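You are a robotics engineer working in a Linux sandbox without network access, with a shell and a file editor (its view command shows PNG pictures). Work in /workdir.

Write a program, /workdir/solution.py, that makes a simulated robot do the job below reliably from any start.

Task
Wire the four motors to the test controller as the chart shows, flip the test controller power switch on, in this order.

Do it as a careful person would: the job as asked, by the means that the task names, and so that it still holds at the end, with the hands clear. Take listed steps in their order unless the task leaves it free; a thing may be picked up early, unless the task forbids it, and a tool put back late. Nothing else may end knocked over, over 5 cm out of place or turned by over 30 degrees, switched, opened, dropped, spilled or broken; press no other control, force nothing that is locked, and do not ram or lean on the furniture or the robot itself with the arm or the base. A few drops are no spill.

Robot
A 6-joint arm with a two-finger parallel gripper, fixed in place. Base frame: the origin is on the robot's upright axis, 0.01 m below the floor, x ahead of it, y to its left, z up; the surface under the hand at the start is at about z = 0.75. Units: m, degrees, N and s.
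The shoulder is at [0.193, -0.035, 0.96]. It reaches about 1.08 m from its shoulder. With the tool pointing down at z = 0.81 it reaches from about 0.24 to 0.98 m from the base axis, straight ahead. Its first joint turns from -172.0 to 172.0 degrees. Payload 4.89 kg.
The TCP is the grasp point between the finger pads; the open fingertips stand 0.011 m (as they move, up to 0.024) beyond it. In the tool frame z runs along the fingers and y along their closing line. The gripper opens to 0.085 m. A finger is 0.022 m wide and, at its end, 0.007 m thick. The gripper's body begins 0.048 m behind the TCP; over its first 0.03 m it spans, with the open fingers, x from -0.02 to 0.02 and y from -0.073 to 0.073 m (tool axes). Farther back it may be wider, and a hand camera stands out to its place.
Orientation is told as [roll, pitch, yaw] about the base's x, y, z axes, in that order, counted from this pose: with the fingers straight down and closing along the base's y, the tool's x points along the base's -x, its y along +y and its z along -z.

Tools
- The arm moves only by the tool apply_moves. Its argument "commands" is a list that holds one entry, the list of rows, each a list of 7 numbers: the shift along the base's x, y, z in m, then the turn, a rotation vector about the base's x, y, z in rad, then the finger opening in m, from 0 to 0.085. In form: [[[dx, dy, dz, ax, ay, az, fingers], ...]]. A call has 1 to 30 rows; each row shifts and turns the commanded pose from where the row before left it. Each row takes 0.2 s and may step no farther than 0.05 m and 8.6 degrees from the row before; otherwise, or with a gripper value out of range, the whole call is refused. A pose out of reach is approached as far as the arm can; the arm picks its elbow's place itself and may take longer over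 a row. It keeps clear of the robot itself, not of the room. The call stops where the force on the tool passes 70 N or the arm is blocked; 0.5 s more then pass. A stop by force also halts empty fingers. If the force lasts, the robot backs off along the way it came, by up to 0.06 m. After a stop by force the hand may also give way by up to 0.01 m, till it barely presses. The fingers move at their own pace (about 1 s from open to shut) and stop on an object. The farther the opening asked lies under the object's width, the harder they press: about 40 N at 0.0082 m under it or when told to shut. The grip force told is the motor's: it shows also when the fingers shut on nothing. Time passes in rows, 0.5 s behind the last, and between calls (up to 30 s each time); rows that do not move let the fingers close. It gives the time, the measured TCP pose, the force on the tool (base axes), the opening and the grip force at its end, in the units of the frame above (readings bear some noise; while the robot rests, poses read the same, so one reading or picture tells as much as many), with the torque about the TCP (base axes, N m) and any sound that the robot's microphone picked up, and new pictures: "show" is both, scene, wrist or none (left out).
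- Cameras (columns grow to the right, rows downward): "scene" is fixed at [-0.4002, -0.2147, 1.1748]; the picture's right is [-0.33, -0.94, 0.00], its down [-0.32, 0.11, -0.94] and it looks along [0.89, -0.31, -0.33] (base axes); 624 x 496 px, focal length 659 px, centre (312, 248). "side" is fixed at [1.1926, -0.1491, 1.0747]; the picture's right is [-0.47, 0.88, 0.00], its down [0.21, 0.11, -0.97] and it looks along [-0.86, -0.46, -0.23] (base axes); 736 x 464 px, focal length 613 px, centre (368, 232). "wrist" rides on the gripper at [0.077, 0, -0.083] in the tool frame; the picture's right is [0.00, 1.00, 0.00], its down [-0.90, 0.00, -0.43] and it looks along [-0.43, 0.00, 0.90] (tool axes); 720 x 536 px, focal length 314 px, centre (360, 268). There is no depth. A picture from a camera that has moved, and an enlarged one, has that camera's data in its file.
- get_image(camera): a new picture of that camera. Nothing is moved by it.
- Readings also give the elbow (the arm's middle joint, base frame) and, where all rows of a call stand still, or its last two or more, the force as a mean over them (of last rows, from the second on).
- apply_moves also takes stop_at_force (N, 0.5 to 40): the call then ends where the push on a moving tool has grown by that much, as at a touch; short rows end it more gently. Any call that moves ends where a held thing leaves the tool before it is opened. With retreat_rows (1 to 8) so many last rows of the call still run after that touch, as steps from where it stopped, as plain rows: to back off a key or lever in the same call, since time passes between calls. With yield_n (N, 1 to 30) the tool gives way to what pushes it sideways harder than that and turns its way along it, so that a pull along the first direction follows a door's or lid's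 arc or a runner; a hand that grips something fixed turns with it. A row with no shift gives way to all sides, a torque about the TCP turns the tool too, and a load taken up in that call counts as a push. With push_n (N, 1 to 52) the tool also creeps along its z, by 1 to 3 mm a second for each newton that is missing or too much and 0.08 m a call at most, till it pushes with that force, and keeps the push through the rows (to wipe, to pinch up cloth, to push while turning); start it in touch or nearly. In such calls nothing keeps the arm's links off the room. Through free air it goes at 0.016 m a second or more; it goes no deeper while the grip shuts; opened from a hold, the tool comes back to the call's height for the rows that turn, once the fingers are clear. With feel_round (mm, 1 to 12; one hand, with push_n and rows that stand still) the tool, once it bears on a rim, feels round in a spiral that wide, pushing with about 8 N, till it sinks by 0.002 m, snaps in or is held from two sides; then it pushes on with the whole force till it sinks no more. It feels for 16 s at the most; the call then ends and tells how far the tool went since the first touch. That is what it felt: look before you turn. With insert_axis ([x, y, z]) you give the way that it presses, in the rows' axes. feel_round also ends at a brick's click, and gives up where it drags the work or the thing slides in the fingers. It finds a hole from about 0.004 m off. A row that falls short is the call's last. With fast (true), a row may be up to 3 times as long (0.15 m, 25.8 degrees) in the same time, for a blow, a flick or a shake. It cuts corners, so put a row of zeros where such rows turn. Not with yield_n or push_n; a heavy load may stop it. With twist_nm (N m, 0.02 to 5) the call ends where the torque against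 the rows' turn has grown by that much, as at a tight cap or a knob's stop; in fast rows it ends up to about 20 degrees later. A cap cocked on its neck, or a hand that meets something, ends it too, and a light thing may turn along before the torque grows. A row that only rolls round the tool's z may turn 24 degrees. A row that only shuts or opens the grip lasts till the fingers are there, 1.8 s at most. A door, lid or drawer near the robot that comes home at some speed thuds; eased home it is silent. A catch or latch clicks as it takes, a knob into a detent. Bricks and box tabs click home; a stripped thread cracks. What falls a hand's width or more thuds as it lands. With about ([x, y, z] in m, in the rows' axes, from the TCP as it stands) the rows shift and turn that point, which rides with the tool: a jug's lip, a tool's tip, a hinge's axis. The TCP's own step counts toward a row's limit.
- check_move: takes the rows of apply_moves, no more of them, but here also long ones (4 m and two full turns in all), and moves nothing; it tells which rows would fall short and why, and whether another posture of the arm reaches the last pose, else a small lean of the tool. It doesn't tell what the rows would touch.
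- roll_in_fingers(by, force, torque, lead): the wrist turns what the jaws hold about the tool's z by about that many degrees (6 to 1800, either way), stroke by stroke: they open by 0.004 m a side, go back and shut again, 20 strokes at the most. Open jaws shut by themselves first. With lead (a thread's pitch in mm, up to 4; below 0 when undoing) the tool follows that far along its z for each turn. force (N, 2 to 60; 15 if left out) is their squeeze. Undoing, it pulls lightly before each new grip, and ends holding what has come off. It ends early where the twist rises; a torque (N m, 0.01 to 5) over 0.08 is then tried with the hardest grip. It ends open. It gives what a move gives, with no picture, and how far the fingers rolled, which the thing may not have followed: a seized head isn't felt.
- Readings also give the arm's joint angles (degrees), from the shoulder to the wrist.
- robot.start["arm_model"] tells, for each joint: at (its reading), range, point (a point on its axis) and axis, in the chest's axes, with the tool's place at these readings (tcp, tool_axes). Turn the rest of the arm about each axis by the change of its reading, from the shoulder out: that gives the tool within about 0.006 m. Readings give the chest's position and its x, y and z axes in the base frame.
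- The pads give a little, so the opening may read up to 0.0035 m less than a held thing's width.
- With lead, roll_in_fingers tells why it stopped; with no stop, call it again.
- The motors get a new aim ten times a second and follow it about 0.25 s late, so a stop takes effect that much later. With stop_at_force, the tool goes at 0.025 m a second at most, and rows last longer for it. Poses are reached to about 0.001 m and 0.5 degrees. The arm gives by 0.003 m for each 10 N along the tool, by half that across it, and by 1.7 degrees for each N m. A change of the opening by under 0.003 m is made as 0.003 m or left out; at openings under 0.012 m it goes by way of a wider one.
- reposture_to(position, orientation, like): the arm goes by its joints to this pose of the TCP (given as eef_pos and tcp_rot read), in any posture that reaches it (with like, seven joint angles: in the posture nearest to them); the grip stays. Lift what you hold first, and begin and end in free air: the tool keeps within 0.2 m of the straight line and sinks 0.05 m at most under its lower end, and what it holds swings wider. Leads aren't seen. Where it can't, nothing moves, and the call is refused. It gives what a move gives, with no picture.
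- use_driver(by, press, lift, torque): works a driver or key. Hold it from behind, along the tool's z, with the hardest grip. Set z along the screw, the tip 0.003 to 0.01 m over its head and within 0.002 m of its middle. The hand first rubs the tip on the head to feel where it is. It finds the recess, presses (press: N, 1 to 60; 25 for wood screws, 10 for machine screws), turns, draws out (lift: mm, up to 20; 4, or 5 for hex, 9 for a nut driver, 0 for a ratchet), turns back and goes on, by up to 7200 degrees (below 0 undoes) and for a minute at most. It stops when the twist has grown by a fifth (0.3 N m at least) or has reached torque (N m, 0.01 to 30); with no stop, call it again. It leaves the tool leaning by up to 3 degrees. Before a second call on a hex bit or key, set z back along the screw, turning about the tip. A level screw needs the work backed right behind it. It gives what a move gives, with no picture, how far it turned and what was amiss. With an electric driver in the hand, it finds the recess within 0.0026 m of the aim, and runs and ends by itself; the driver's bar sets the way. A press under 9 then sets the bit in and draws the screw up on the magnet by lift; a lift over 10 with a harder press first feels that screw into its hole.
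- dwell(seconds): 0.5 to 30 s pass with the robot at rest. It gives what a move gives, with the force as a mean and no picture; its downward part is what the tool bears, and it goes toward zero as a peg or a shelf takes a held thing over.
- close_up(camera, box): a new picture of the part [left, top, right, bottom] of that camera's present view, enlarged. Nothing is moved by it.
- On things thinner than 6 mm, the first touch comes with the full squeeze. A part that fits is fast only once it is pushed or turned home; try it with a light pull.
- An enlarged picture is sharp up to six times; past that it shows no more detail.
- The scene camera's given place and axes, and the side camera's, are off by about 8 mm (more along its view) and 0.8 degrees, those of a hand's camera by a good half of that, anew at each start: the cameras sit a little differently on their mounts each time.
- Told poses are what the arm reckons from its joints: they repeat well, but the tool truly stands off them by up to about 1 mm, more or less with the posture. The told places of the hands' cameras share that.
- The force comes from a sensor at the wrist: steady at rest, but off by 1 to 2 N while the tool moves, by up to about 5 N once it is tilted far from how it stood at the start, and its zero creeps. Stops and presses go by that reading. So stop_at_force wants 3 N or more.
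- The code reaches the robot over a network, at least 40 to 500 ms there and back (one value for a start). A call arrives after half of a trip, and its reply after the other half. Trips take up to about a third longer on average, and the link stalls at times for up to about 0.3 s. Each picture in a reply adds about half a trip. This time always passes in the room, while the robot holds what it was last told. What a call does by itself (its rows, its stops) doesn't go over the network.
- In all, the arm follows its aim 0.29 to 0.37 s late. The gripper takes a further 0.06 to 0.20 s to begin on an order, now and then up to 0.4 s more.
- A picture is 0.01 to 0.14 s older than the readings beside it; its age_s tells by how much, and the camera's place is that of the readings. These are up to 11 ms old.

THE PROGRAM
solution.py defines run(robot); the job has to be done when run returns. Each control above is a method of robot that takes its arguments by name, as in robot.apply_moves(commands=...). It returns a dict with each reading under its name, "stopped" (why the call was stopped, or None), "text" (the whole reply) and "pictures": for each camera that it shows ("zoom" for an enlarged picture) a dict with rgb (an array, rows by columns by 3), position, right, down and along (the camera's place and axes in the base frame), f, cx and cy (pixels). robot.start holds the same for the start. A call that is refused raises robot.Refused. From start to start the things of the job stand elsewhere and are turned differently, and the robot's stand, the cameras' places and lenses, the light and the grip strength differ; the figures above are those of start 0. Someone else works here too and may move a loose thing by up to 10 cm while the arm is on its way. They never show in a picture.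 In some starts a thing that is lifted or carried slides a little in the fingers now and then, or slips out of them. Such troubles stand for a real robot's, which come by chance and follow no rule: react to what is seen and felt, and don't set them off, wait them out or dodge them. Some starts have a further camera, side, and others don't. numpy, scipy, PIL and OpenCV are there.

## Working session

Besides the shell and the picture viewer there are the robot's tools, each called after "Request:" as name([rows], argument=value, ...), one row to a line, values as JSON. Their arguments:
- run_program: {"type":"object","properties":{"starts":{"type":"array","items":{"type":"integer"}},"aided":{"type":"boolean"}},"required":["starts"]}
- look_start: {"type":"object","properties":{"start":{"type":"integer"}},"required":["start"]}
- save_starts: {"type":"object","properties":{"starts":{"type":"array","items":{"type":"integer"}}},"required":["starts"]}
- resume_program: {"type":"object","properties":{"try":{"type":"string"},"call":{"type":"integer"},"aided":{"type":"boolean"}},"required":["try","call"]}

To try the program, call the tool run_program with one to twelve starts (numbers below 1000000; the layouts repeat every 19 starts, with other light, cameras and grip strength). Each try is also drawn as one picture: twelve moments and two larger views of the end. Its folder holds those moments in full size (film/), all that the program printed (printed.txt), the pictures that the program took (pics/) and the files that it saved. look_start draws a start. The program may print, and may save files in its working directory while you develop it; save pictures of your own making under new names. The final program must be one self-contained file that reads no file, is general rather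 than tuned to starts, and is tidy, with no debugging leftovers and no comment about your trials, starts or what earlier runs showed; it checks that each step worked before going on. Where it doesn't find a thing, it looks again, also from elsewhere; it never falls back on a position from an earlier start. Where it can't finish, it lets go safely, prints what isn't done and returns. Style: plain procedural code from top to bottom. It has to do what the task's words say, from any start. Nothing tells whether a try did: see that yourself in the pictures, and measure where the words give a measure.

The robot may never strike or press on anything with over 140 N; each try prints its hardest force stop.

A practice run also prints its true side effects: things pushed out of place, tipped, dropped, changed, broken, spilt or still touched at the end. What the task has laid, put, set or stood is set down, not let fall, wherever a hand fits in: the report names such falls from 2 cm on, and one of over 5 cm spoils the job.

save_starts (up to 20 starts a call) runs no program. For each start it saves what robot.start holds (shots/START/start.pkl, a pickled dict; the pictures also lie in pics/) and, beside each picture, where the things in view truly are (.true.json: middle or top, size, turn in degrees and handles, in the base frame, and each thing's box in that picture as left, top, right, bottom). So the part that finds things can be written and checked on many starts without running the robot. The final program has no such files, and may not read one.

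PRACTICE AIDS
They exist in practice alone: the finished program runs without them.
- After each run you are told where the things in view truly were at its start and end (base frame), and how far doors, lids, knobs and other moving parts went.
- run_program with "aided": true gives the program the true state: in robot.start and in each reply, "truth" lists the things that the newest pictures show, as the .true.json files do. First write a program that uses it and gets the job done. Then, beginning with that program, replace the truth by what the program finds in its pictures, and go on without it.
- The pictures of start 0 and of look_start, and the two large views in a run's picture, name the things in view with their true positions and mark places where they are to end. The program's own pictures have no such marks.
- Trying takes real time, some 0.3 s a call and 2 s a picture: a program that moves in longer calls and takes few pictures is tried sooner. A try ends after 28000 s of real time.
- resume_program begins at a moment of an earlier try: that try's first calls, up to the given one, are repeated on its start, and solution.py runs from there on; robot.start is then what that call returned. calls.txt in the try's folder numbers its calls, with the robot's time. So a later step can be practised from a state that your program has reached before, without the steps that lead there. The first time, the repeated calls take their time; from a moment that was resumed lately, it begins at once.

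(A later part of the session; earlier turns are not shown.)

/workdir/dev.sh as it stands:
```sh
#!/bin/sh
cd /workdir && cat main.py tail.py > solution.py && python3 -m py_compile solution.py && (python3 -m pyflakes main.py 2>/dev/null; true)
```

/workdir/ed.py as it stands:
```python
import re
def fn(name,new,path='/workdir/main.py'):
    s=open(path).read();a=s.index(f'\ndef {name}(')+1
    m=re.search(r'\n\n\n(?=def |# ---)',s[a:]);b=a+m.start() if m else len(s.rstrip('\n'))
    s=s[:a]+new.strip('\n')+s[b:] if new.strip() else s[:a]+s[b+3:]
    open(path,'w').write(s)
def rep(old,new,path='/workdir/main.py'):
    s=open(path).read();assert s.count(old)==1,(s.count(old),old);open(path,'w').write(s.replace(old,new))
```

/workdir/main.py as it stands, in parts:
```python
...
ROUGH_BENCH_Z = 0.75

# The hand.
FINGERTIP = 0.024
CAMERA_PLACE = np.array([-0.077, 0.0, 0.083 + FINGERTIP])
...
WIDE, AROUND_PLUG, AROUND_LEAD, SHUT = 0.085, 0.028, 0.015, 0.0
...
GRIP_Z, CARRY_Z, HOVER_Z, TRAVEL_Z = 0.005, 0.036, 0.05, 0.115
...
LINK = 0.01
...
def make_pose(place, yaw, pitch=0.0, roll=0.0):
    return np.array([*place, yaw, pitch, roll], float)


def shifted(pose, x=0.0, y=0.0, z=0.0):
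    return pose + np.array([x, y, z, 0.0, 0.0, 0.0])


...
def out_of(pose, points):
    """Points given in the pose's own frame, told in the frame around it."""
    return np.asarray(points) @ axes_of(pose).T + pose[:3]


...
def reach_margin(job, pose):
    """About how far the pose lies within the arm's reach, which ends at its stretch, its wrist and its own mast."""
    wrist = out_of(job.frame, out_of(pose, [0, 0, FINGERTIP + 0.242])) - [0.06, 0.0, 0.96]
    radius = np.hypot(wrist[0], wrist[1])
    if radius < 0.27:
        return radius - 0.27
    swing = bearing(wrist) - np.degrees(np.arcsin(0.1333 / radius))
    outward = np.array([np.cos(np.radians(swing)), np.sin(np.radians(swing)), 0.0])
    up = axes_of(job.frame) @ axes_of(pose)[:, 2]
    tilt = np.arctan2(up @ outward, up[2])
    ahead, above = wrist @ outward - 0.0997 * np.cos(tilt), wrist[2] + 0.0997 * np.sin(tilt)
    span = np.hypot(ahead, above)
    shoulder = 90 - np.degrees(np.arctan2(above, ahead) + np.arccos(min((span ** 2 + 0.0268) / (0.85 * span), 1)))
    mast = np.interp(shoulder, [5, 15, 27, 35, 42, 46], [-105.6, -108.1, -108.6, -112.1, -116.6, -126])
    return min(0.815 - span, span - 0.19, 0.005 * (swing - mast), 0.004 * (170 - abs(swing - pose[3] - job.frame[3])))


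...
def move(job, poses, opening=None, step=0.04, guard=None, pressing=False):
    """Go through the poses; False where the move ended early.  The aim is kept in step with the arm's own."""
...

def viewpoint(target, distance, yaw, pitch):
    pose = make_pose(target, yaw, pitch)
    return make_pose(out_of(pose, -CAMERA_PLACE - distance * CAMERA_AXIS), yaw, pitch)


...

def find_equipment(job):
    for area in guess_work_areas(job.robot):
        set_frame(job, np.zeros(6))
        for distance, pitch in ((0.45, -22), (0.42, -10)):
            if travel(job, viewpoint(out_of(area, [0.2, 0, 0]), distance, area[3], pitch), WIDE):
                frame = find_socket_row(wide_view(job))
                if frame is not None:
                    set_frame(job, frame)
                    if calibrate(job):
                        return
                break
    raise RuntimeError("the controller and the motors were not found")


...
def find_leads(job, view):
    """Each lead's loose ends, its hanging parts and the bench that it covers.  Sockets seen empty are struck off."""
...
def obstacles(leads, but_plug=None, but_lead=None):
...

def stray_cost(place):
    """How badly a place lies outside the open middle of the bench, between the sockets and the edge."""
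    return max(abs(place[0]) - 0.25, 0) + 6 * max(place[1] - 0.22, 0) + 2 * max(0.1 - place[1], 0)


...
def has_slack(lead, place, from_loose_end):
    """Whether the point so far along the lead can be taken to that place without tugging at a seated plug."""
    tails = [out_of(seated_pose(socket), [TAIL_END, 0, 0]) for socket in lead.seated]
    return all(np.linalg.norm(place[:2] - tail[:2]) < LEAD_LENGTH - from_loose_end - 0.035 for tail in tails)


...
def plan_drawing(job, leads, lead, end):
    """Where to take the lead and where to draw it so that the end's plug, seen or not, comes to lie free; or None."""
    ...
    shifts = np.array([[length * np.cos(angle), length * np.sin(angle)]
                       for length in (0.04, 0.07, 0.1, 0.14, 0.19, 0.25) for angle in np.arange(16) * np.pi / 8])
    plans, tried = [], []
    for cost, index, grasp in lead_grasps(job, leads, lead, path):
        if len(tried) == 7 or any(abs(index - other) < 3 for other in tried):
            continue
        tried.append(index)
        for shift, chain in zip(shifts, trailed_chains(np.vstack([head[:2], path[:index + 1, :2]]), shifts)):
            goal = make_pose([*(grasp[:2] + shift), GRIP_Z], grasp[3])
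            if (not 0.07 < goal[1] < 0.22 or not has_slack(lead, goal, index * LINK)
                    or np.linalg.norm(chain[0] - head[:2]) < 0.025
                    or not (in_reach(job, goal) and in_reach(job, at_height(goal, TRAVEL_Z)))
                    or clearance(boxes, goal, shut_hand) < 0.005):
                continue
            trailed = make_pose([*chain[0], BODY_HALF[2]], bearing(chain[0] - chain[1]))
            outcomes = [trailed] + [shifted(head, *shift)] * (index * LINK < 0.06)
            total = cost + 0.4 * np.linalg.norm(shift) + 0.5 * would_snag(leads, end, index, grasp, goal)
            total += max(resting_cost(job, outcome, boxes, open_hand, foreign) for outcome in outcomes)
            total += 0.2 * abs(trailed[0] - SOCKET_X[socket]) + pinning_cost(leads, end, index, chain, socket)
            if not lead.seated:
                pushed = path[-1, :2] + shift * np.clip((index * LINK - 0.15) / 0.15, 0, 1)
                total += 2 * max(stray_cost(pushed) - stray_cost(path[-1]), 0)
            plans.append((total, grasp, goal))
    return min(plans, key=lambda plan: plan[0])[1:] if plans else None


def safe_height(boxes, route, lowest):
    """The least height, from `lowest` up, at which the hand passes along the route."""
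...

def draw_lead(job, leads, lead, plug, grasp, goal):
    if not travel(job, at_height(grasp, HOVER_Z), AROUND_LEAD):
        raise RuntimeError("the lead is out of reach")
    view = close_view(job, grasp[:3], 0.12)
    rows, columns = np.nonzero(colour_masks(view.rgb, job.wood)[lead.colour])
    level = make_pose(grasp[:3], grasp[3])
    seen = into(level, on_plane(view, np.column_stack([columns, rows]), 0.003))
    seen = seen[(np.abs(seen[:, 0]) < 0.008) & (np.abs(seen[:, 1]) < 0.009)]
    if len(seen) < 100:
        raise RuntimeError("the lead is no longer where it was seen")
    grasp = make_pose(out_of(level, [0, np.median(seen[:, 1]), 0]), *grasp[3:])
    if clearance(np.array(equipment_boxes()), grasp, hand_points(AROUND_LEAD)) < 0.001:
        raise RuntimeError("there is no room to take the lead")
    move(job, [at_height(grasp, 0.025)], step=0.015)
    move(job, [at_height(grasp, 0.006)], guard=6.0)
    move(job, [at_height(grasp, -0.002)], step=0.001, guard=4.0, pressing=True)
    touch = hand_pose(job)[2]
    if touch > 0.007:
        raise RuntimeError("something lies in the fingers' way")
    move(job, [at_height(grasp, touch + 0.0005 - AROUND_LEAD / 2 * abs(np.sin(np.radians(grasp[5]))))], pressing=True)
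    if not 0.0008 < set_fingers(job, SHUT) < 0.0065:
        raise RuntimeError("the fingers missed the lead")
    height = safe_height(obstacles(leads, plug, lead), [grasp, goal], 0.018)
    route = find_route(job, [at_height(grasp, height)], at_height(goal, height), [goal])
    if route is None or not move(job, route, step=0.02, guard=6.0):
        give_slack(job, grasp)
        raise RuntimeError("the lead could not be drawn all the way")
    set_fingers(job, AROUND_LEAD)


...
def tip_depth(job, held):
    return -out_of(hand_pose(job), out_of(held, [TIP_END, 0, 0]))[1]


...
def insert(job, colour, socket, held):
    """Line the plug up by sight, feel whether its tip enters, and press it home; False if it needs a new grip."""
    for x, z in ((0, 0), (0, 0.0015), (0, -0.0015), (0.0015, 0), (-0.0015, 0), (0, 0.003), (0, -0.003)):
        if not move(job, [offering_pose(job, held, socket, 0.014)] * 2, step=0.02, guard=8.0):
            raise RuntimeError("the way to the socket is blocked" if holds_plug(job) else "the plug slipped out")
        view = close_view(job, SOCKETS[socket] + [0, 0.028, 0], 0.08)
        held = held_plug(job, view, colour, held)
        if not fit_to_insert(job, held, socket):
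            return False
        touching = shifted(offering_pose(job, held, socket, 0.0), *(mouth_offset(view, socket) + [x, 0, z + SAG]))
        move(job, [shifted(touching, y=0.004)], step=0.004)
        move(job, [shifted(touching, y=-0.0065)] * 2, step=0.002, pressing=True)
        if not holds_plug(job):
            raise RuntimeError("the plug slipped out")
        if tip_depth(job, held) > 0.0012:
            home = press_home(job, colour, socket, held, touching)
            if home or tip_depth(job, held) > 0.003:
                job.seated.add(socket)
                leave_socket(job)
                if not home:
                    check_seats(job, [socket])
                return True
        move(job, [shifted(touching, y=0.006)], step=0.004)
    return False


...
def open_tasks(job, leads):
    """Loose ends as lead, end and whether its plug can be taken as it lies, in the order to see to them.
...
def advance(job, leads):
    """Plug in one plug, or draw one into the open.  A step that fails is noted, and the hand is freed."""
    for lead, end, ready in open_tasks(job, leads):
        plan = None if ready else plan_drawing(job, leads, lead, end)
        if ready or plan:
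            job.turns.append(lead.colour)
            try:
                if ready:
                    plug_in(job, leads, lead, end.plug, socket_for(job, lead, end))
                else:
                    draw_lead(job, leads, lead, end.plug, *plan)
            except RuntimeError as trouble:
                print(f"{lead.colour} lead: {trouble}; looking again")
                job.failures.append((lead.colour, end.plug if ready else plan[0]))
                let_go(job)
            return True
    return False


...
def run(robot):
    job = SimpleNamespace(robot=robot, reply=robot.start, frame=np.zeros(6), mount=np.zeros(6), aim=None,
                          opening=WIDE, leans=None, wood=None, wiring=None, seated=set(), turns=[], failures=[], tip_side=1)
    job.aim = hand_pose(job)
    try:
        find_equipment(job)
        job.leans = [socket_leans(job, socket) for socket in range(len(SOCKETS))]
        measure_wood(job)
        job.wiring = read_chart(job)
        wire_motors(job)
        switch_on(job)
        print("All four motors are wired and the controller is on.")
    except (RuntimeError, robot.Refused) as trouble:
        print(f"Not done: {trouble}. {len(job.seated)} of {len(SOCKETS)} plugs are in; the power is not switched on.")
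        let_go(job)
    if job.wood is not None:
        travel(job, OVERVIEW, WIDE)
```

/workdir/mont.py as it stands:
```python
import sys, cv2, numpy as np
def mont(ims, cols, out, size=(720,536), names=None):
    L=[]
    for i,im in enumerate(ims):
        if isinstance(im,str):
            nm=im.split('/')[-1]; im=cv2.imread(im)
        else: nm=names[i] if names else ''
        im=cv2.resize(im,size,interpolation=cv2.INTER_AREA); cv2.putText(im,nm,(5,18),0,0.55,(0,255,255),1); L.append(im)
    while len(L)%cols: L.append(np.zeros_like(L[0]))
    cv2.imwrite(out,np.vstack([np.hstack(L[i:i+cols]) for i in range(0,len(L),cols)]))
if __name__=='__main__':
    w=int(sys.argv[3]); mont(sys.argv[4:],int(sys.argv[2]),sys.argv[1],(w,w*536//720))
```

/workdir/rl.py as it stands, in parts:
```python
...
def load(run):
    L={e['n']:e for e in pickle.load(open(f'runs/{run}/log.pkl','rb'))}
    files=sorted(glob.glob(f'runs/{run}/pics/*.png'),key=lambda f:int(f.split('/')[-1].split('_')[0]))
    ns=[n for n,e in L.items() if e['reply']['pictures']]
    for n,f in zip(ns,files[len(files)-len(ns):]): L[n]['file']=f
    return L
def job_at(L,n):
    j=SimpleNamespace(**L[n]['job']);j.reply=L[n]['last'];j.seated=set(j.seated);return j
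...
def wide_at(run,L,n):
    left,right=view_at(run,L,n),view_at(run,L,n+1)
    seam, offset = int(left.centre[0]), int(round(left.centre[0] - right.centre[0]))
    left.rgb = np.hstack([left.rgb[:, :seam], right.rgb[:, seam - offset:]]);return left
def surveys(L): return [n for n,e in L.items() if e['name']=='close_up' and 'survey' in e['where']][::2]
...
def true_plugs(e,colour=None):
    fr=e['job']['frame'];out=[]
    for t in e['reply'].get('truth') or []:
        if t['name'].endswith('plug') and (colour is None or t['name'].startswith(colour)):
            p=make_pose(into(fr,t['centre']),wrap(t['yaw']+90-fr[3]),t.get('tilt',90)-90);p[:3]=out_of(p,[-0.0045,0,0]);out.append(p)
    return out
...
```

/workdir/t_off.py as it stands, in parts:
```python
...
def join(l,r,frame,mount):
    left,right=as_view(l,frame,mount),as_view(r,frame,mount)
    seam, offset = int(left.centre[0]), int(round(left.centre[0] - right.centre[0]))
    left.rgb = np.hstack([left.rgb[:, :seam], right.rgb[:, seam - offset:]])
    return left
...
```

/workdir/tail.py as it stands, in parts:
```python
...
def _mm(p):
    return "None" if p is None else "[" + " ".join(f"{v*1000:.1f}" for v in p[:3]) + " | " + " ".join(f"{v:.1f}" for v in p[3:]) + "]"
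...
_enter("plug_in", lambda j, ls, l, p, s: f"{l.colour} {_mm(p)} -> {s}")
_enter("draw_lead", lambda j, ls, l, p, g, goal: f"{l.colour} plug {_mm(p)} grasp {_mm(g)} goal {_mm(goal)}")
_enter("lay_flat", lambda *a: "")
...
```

View /workdir/tmp/m.png

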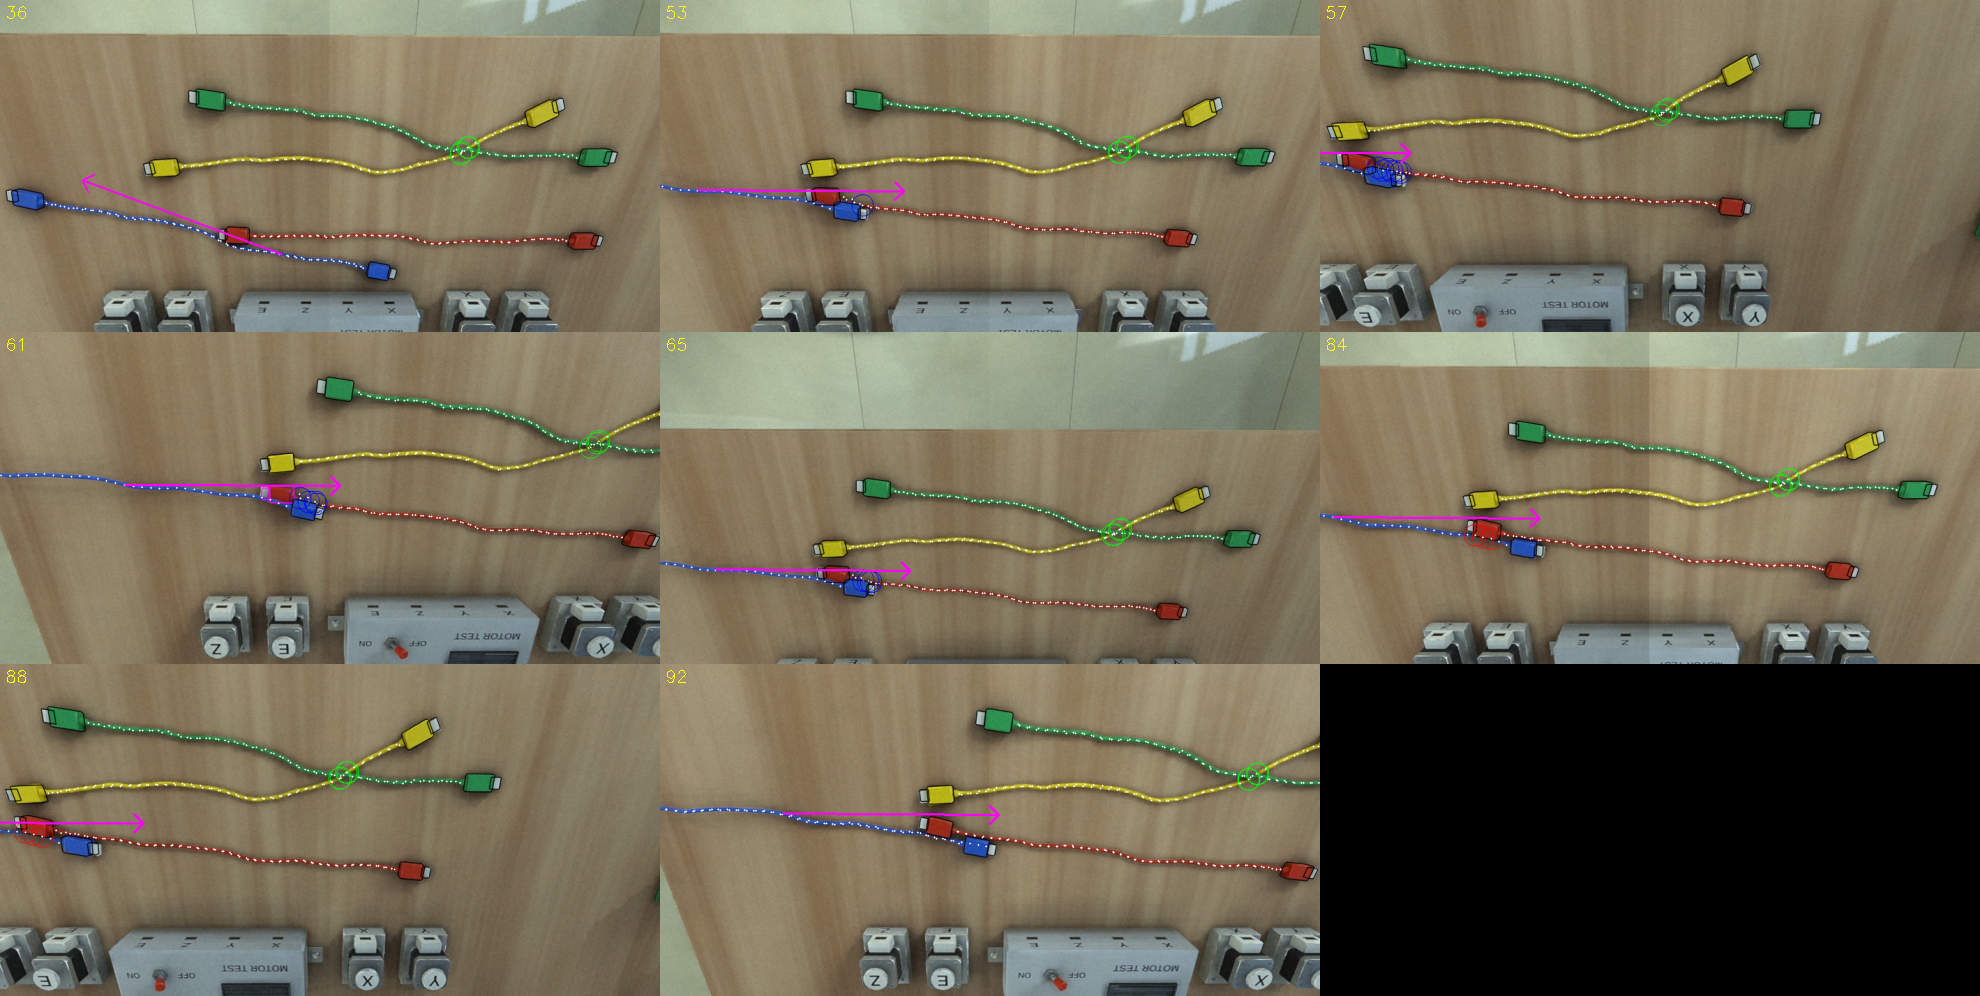

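```bash
cd /workdir && cp main.py main_v013.py && python3 - <<'E'
from ed import *
rep('''# The hand.
FINGERTIP''','''# The arm and its hand.
ARM_ROOT = np.array([0.06, 0.0, 0.96])
FINGERTIP''')
rep("FINGERTIP + 0.242])) - [0.06, 0.0, 0.96]","FINGERTIP + 0.242])) - ARM_ROOT")
rep('''def viewpoint(''','''def swing_to_front(job):
    """Turn the arm by its first joint away from its own mast, where it has no room to bend."""
    start, swing = job.aim, -85.0 - job.reply["joint angles"][0]
    if swing > 0:
        lift = max(ROUGH_BENCH_Z + 0.3 - start[2], 0.0)
        roots = [shifted(make_pose(ARM_ROOT, part * swing), z=part * lift) for part in np.linspace(0.125, 1, 8)]
        move(job, [make_pose(out_of(root, start[:3] - ARM_ROOT), *start[3:]) for root in roots])


def viewpoint(''')
rep('''def find_equipment(job):
''','''def find_equipment(job):
    swing_to_front(job)
''')
rep('''def stray_cost(''','''def shoved_end(path, index, shift):
    """How far out the path's first end may get when this point is shifted: a lead is stiff enough to be pushed."""
    along = (path[0] - path[index])[:2] / max(np.linalg.norm((path[0] - path[index])[:2]), 1e-6)
    rigid = np.clip((0.25 - index * LINK) / 0.15, 0, 1)
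    return path[0, :2] + rigid * shift + (1 - rigid) * along * max(shift @ along, 0)


def near_edge(place):
    """How far a lead's end there lies beyond the part of the bench where it is safe from falling."""
    return max(abs(place[0]) - 0.38, 0) + max(place[1] - 0.255, 0)


def stray_cost(''')
rep('''            goal = make_pose([*(grasp[:2] + shift), GRIP_Z], grasp[3])
            if (not 0.07 < goal[1] < 0.22 or not has_slack(lead, goal, index * LINK)
''','''            goal = make_pose([*(grasp[:2] + shift), GRIP_Z], grasp[3])
            far_end = path[-1] if lead.seated else shoved_end(path[::-1], len(path) - 1 - index, shift)
            if (not 0.07 < goal[1] < 0.22 or not has_slack(lead, goal, index * LINK)
                    or near_edge(far_end) > near_edge(path[-1])
                    or near_edge(shoved_end(path, index, shift)) > near_edge(path[0])
''')
rep('''            if not lead.seated:
                pushed = path[-1, :2] + shift * np.clip((index * LINK - 0.15) / 0.15, 0, 1)
                total += 2 * max(stray_cost(pushed) - stray_cost(path[-1]), 0)
''','''            total += max(stray_cost(far_end) - stray_cost(path[-1]), 0)
''')
rep("if tip_depth(job, held) > 0.0012:","if tip_depth(job, held) > 0.0007:")
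E
cat > dr.py <<'E'
# replay the drawing plans of earlier runs with the present planner; show what truly happened then
import sys,glob,re
from rl import *
from multiprocessing import Pool
def work(run):
    L=load(run);S=surveys(L);T=open(f'runs/{run}/log.txt').read().split('\n');out=[]
    for i,l in enumerate(T):
        if l.startswith('## draw_lead'):
            k=int(next(t for t in T[i:] if t[:1].isdigit()).split()[0]);n=max(s for s in S if s<k);m=min([s for s in S if s>k]+[n])
            c=l.split()[2]
            v=wide_at(run,L,n);j=job_at(L,n);leads=find_leads(j,v);txt='none'
            for lead,end,ready in open_tasks(j,leads):
                pl=None if ready else plan_drawing(j,leads,lead,end)
                if ready: txt='ready '+lead.colour;break
                if pl: txt=f'{lead.colour} {(pl[0][:2]*1000).round()} -> {(pl[1][:2]*1000).round()}';break
            f=lambda n:sorted([round(p[0]*1000),round(p[1]*1000),round(p[3])] for p in true_plugs(L[n],c)+true_plugs(L[n+1],c))
            g=[[round(float(x)) for x in s.split()[:2]] for s in re.findall(r'\[(.*?)\]',l)[-2:]]
            u=lambda a:[x for i,x in enumerate(a) if x not in a[:i]]
            out.append(f'{run} {n} {c} {g[0]}->{g[1]} before {u(f(n))} after {u(f(m))} || now {txt}')
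    return out
if __name__=='__main__':
    runs=[d[5:] for a in sys.argv[1:] for d in sorted(glob.glob(f'runs/{a}*'))]
    for o in Pool(4).map(work,runs):
        for l in o[:6]: print(l)
E
nproc; time python3 dr.py 013 014
```

```text
2
013_start10 59 red [-74, 89]->[55, 142] before [[-177, 46, -156], [190, 14, -89]] after [[-177, 46, -156], [190, 14, -89]] || now red [-74.  89.] -> [ 55. 142.]
013_start10 122 blue [46, 97]->[-46, 136] before [[-270, 14, -90], [104, 78, -16]] after [[-270, 14, -90], [104, 78, -16]] || now blue [46. 97.] -> [-47. 136.]
013_start12 111 blue [40, 99]->[-52, 138] before [[-269, 14, -90], [96, 75, -24]] after [[-269, 14, -90], [96, 75, -24]] || now blue [40. 99.] -> [-52. 137.]
013_start13 151 yellow [-110, 128]->[-10, 128] before [[-190, 15, -90], [174, 152, -10]] after [[-190, 15, -90], [174, 152, -10]] || now yellow [-110.  128.] -> [-10. 128.]
013_start13 170 yellow [91, 154]->[26, 128] before [[-189, 15, -93], [181, 159, 1]] after [[-189, 15, -93], [181, 159, 1]] || now yellow [ 91. 154.] -> [ 26. 127.]
013_start14 109 red [17, 124]->[192, 197] before [[-160, 141, 173], [190, 13, -90]] after [[-160, 141, 173], [190, 13, -90]] || now red [ 17. 124.] -> [192. 197.]
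013_start14 172 blue [19, 123]->[-52, 194] before [[-270, 13, -91], [119, 135, 8]] after [[-270, 13, -91], [119, 135, 8]] || now blue [ 19. 123.] -> [-52. 194.]
013_start14 189 blue [18, 182]->[-52, 111] before [[-270, 13, -90], [69, 182, 6]] after [[-270, 13, -90], [69, 182, 6]] || now blue [ 18. 182.] -> [-52. 111.]
013_start16 38 red [75, 64]->[210, 199] before [[-67, 16, -166], [364, 93, 2]] after [[-67, 16, -166], [364, 93, 2]] || now red [75. 64.] -> [-59. 199.]
013_start16 101 blue [-8, 50]->[-239, 145] before [[-197, 83, 176], [237, 35, 0]] after [[-197, 83, 176], [237, 35, 0]] || now blue [-46.  62.] -> [-221.  134.]
013_start16 118 blue [-240, 149]->[-50, 149] before [[-413, 90, -143], [-2, 66, -17]] after [[-413, 90, -143], [-2, 66, -17]] || now blue [-211.  139.] -> [-36. 211.]
013_start16 135 blue [52, 103]->[-124, 176] before [[-239, 151, -177], [143, -2, -58]] after [[-239, 151, -177], [143, -2, -58]] || now blue [ 52. 103.] -> [-88. 103.]
013_start16 152 blue [-270, 180]->[-39, 85] before [[-396, 97, -144], [1, 111, -29]] after [[-396, 97, -144], [1, 111, -29]] || now blue [-126.  176.] -> [ 64. 176.]
013_start16 192 blue [52, 111]->[-13, 138] before [[-270, 14, -90], [100, 96, -16]] after [[-270, 14, -90], [100, 96, -16]] || now blue [ 52. 111.] -> [-13. 138.]
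013_start18 82 red [53, 54]->[107, 183] before [[-71, 13, -161], [361, 94, 5]] after [[-71, 13, -161], [361, 94, 5]] || now red [53. 54.] -> [ 53. 194.]
013_start18 145 green [51, 151]->[-14, 177] before [[-319, 111, -164], [110, 137, -12]] after [[-319, 111, -164], [110, 137, -12]] || now green [ 51. 151.] -> [-14. 177.]
013_start18 162 green [1, 171]->[-64, 198] before [[-372, 92, -147], [49, 154, -18]] after [[-372, 92, -147], [49, 154, -18]] || now green [  1. 171.] -> [-15. 208.]
013_start4 36 blue [-177, 51]->[-177, 191] before [[-231, 24, -153], [185, 163, 14]] after [[-231, 24, -153], [185, 163, 14]] || now blue [-177.   51.] -> [-177.  191.]
013_start4 122 red [-24, 130]->[151, 202] before [[-180, 87, -161], [189, 14, -90]] after [[-180, 87, -161], [189, 14, -90]] || now red [-24. 130.] -> [151. 202.]
013_start4 185 green [-25, 147]->[68, 185] before [[-94, 132, -167], [270, 14, -90]] after [[-94, 132, -167], [270, 14, -90]] || now green [-25. 147.] -> [ 68. 185.]
013_start5 161 yellow [-216, 53]->[-166, 102] before [[-274, 45, -172], [162, 119, 9]] after [[-274, 45, -172], [162, 119, 9]] || now yellow [-216.   53.] -> [-166.  102.]
013_start5 251 red [-2, 156]->[248, 156] before [[-179, 192, -177], [190, 14, -90]] after [[-179, 192, -177], [190, 14, -90]] || now red [ -2. 157.] -> [248. 157.]
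013_start5 291 green [113, 178]->[-27, 178] before [[-247, 207, 177], [191, 162, -15]] after [[-247, 207, 177], [191, 162, -15]] || now green [113. 178.] -> [ 21. 216.]
013_start6 36 blue [146, 24]->[-85, 120] before [[-235, 33, -180], [206, 16, -7]] after [[-235, 33, -180], [206, 16, -7]] || now blue [146.  24.] -> [ 93. 153.]
013_start6 187 yellow [47, 143]->[-93, 143] before [[-190, 14, -90], [176, 119, -15]] after [[-190, 14, -90], [176, 119, -15]] || now yellow [ 47. 143.] -> [-93. 143.]
013_start6 204 yellow [44, 175]->[-26, 175] before [[-190, 14, -90], [88, 148, -31]] after [[-190, 14, -90], [88, 148, -31]] || now yellow [ 44. 175.] -> [-26. 175.]
013_start7 36 blue [10, 54]->[145, 188] before [[-281, 62, -179], [142, -16, -39]] after [[-281, 62, -179], [142, -16, -39]] || now blue [10. 54.] -> [145. 189.]
013_start7 173 red [-43, 158]->[86, 211] before [[-157, 116, -158], [190, 13, -90]] after [[-157, 116, -158], [190, 13, -90]] || now red [-43. 157.] -> [ 86. 211.]
013_start8 36 yellow [79, 95]->[-152, 191] before [[-71, 13, -158], [340, 100, -21]] after [[-71, 13, -158], [340, 100, -21]] || now yellow [79. 95.] -> [-152.  191.]
013_start8 76 yellow [-150, 175]->[-79, 104] before [[-190, 13, -90], [102, 132, -29]] after [[-190, 13, -90], [102, 132, -29]] || now yellow [-150.  175.] -> [-79. 104.]
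013_start8 120 blue [-46, 103]->[94, 103] before [[-176, 102, -174], [258, 37, -11]] after [[-176, 102, -174], [258, 37, -11]] || now blue [41. 85.] -> [175. 219.]
013_start8 141 blue [244, 54]->[13, 150] before [[-36, 112, 177], [386, 0, -20]] after [[-36, 112, 177], [386, 0, -20]] || now blue [244.  54.] -> [ 13. 150.]
013_start8 231 red [-13, 159]->[177, 159] before [[-182, 154, -164], [190, 13, -90]] after [[-182, 154, -164], [190, 13, -90]] || now red [-13. 159.] -> [177. 159.]
013_start9 105 blue [57, 102]->[7, 152] before [[-271, 14, -90], [103, 82, -22]] after [[-271, 14, -90], [103, 82, -22]] || now blue [ 57. 103.] -> [  7. 152.]
014_start1009 36 red [231, 51]->[96, 186] before [[-85, 172, 142], [329, 35, -13]] after [[-85, 172, 142], [329, 35, -13]] || now red [231.  51.] -> [ 96. 186.]
014_start1009 122 blue [46, 146]->[-24, 146] before [[-270, 15, -90], [95, 135, -11]] after [[-270, 15, -90], [95, 135, -11]] || now blue [ 46. 145.] -> [-24. 145.]
014_start11 36 blue [-60, 54]->[-291, 150] before [[-362, 128, 167], [70, 34, -12]] after [[-362, 128, 167], [70, 34, -12]] || now blue [-21.  47.] -> [113. 181.]
014_start11 65 blue [-348, 138]->[-98, 138] before [[-574, 159, -161], [-165, 116, -19]] after [[-574, 159, -161], [-165, 116, -19]] || now blue [-348.  135.] -> [-98. 135.]
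014_start11 92 blue [-374, 144]->[-124, 144] before [[-571, 152, 168], [-150, 109, -13]] after [[-571, 152, 168], [-150, 109, -13]] || now blue [-326.  133.] -> [-76. 133.]
014_start11 119 blue [-326, 136]->[-76, 136] before [[-568, 150, 170], [-138, 104, -15]] after [[-568, 150, 170], [-138, 104, -15]] || now blue [-237.  122.] -> [ 13. 122.]
014_start11 171 blue [-297, 137]->[-47, 137] before [[-555, 144, -174], [-122, 103, -17]] after [[-555, 144, -174], [-122, 103, -17]] || now blue [-238.  125.] -> [ 12. 125.]
014_start11 198 blue [-267, 134]->[-17, 134] before [[-554, 146, -180], [-119, 99, -17]] after [[-554, 146, -180], [-119, 99, -17]] || now blue [-238.  127.] -> [ 12. 127.]
014_start17 121 blue [34, 144]->[-36, 144] before [[-269, 13, -90], [94, 128, -14]] after [[-269, 13, -90], [94, 128, -14]] || now blue [ 34. 144.] -> [-36. 144.]
014_start17 138 blue [-11, 157]->[-48, 172] before [[-269, 13, -90], [35, 131, -27]] after [[-269, 13, -90], [35, 131, -27]] || now blue [-11. 157.] -> [-48. 172.]
014_start19 105 red [-4, 127]->[246, 127] before [[-192, 156, 170], [191, 14, -89]] after [[-192, 156, 170], [191, 14, -89]] || now red [ -4. 127.] -> [246. 127.]
014_start19 214 yellow [73, 164]->[-20, 202] before [[-189, 13, -90], [145, 161, 3]] after [[-189, 13, -90], [145, 161, 3]] || now yellow [ 73. 164.] -> [-20. 203.]
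014_start20 98 blue [-43, 69]->[56, 168] before [[-161, 93, 171], [277, 58, -3]] after [[-161, 93, 171], [277, 58, -3]] || now blue [-43.  69.] -> [ 56. 168.]
014_start20 115 blue [144, 123]->[172, 151] before [[-57, 128, -150], [340, 38, -6]] after [[-57, 128, -150], [340, 38, -6]] || now blue [144. 123.] -> [172. 151.]
014_start20 201 red [-2, 114]->[248, 114] before [[-201, 134, -173], [190, 14, -90]] after [[-201, 134, -173], [190, 14, -90]] || now red [ -2. 114.] -> [248. 114.]
014_start21 36 red [230, 52]->[96, 186] before [[-85, 171, 142], [329, 35, -13]] after [[-85, 171, 142], [329, 35, -13]] || now red [230.  52.] -> [ 96. 187.]
014_start21 122 blue [44, 149]->[-26, 149] before [[-270, 14, -90], [94, 138, -11]] after [[-270, 14, -90], [94, 138, -11]] || now blue [ 44. 149.] -> [-26. 149.]
014_start22 52 red [-158, 48]->[73, 144] before [[-308, 24, -175], [125, 111, 5]] after [[-308, 24, -175], [125, 111, 5]] || now red [-158.   48.] -> [-24. 182.]
014_start22 138 blue [40, 110]->[-25, 137] before [[-271, 15, -90], [96, 89, -22]] after [[-271, 15, -90], [96, 89, -22]] || now blue [ 40. 110.] -> [-25. 137.]
014_start24 116 yellow [-218, 56]->[-125, 94] before [[-272, 44, -171], [163, 117, 9]] after [[-272, 44, -171], [163, 117, 9]] || now yellow [-218.   56.] -> [-125.   94.]
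014_start24 179 yellow [48, 115]->[8, 115] before [[-189, 13, -90], [200, 116, -1]] after [[-189, 13, -90], [200, 116, -1]] || now yellow [ 48. 115.] -> [  8. 115.]
014_start24 196 yellow [32, 126]->[-97, 72] before [[-189, 13, -90], [164, 118, 0]] after [[-189, 13, -90], [164, 118, 0]] || now yellow [ 32. 126.] -> [-97.  72.]
014_start24 213 yellow [29, 70]->[29, 140] before [[-189, 13, -90], [67, 32, -43]] after [[-189, 13, -90], [67, 32, -43]] || now yellow [29. 70.] -> [ 29. 140.]
014_start24 253 yellow [49, 136]->[-80, 190] before [[-189, 13, -90], [127, 88, -41]] after [[-189, 13, -90], [127, 88, -41]] || now yellow [ 49. 136.] -> [-80. 190.]
014_start37 84 red [53, 54]->[107, 184] before [[-70, 13, -162], [362, 94, 5]] after [[-70, 13, -162], [362, 94, 5]] || now red [53. 54.] -> [ 53. 194.]
014_start37 147 green [50, 151]->[-14, 178] before [[-317, 110, -164], [110, 137, -12]] after [[-317, 110, -164], [110, 137, -12]] || now green [ 50. 151.] -> [-14. 178.]
014_start37 164 green [0, 171]->[-64, 198] before [[-371, 92, -148], [50, 154, -19]] after [[-371, 92, -148], [50, 154, -19]] || now green [  0. 171.] -> [-15. 208.]
real	0m29.911s
user	0m57.237s
sys	0m0.627s
```

```bash
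cd /workdir && python3 - <<'E'
from ed import *
rep("def draw_lead(job, leads, lead, plug, grasp, goal):\n",'''def draw_lead(job, leads, lead, end, grasp, goal):
    """Pinch the lead on the bench and draw it to the goal; higher up if its end may hang at the bench's edge."""
''')
rep("safe_height(obstacles(leads, plug, lead), [grasp, goal], 0.018)","safe_height(obstacles(leads, end.plug, lead), [grasp, goal], 0.018 + near_edge(end.path[0]))")
rep("draw_lead(job, leads, lead, end.plug, *plan)","draw_lead(job, leads, lead, end, *plan)")
rep("plug {_mm(p)} grasp","plug {_mm(p.plug)} grasp",'/workdir/tail.py')
rep('''                          opening=WIDE, leans=None, wood=None, wiring=None, seated=set(), turns=[], failures=[], tip_side=1)''',
'''                          opening=WIDE, leans=None, wood=None, wiring=None, seated=set(), turns=[], failures=[],
                          tip_side=1)''')
E
./dev.sh
cat > mv.py <<'E'
# plugs that moved while another lead (or none) was handled
import sys,glob
from rl import *
for d in sorted(sum([glob.glob(f'runs/{a}*') for a in sys.argv[1:]],[])):
    L=load(d[5:]);last={};out=[]
    for n,e in L.items():
        if not e['reply']['pictures']: continue
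        turns=e['job']['turns']
        for t in e['reply'].get('truth') or []:
            if t['name'].endswith('plug'): continue
            c=t['name'].split()[0];p=np.array(t['centre'])
            if c in last:
                q,k,m=last[c]
                if np.linalg.norm(p-q)>0.02 and c not in turns[max(k-1,0):]: out.append(f'{c}@{m}-{n}:{np.linalg.norm(p-q)*1000:.0f}({",".join(x[0] for x in turns[max(k-1,0):])})')
            last[c]=(p,len(turns),n)
    print(d[5:],*out)
E
python3 mv.py 013 014; grep -h "held_plug" runs/01[34]*/log.txt | python3 -c "
import sys,re,numpy as np
for l in sys.stdin:
    a=[np.array([float(x) for x in s.replace('|',' ').split()]) for s in re.findall(r'\[(.*?)\]',l)]
    if len(a)==2:
        d=abs(a[0]-a[1])
        if d[0]>1.5 or d[2]>2.2 or d[4]>4: print(l.strip())
"
```

```text
013_start10
013_start12
013_start13 green@110-116:47(r) yellow@110-116:44(r)
013_start14 blue@114-126:70(r) red@154-160:25(b)
013_start16
013_start18 yellow@104-110:27(r) red@150-162:32(g) red@167-179:26(g)
013_start4
013_start5 red@206-212:22(y)
013_start6
013_start7 yellow@218-224:33(g)
013_start8 blue@41-53:50(y) red@102-108:51(y)
013_start9
014_start1009
014_start104
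014_start11 red@41-53:84(b) green@334-340:20(r)
014_start15
014_start17
014_start19
014_start20 yellow@206-218:28(r)
014_start21
014_start22
014_start24 green@235-241:48(r) yellow@235-241:37(r)
014_start35
014_start37 yellow@106-112:26(r) red@152-164:33(g) red@169-181:26(g)
== held_plug [3.9 0.5 1.1 | -0.4 6.3 0.0] expected [2.3 -0.0 4.1 | 0.0 5.9 0.0]
== held_plug [2.4 -0.3 7.8 | 0.1 14.6 0.0] expected [2.3 0.0 4.3 | 0.0 9.3 0.0]
== held_plug [1.5 -0.7 5.4 | -0.2 9.9 0.0] expected [2.4 -0.0 3.1 | 0.0 8.1 0.0]
== held_plug [3.7 0.1 3.0 | -1.1 8.0 0.0] expected [2.0 -0.0 3.8 | 0.0 7.1 0.0]
== held_plug [14.4 0.5 2.9 | 2.7 6.1 0.0] expected [2.3 0.0 1.9 | 0.0 5.6 0.0]
== held_plug [-0.5 -0.3 2.8 | -0.0 6.1 0.0] expected [2.3 -0.0 1.8 | 0.0 5.1 0.0]
== held_plug [1.9 -0.8 3.4 | -0.1 11.1 0.0] expected [2.1 -0.0 2.4 | 0.0 6.8 0.0]
== held_plug [3.0 -0.2 0.6 | 0.1 -5.5 0.0] expected [1.3 -0.2 2.9 | 0.4 0.4 0.0]
== held_plug [3.2 -0.6 0.3 | 0.1 -3.7 0.0] expected [2.1 -0.9 2.4 | -0.3 2.0 0.0]
== held_plug [2.8 -1.1 -1.3 | 0.1 -1.6 0.0] expected [2.0 -0.7 0.4 | 0.4 2.5 0.0]
```

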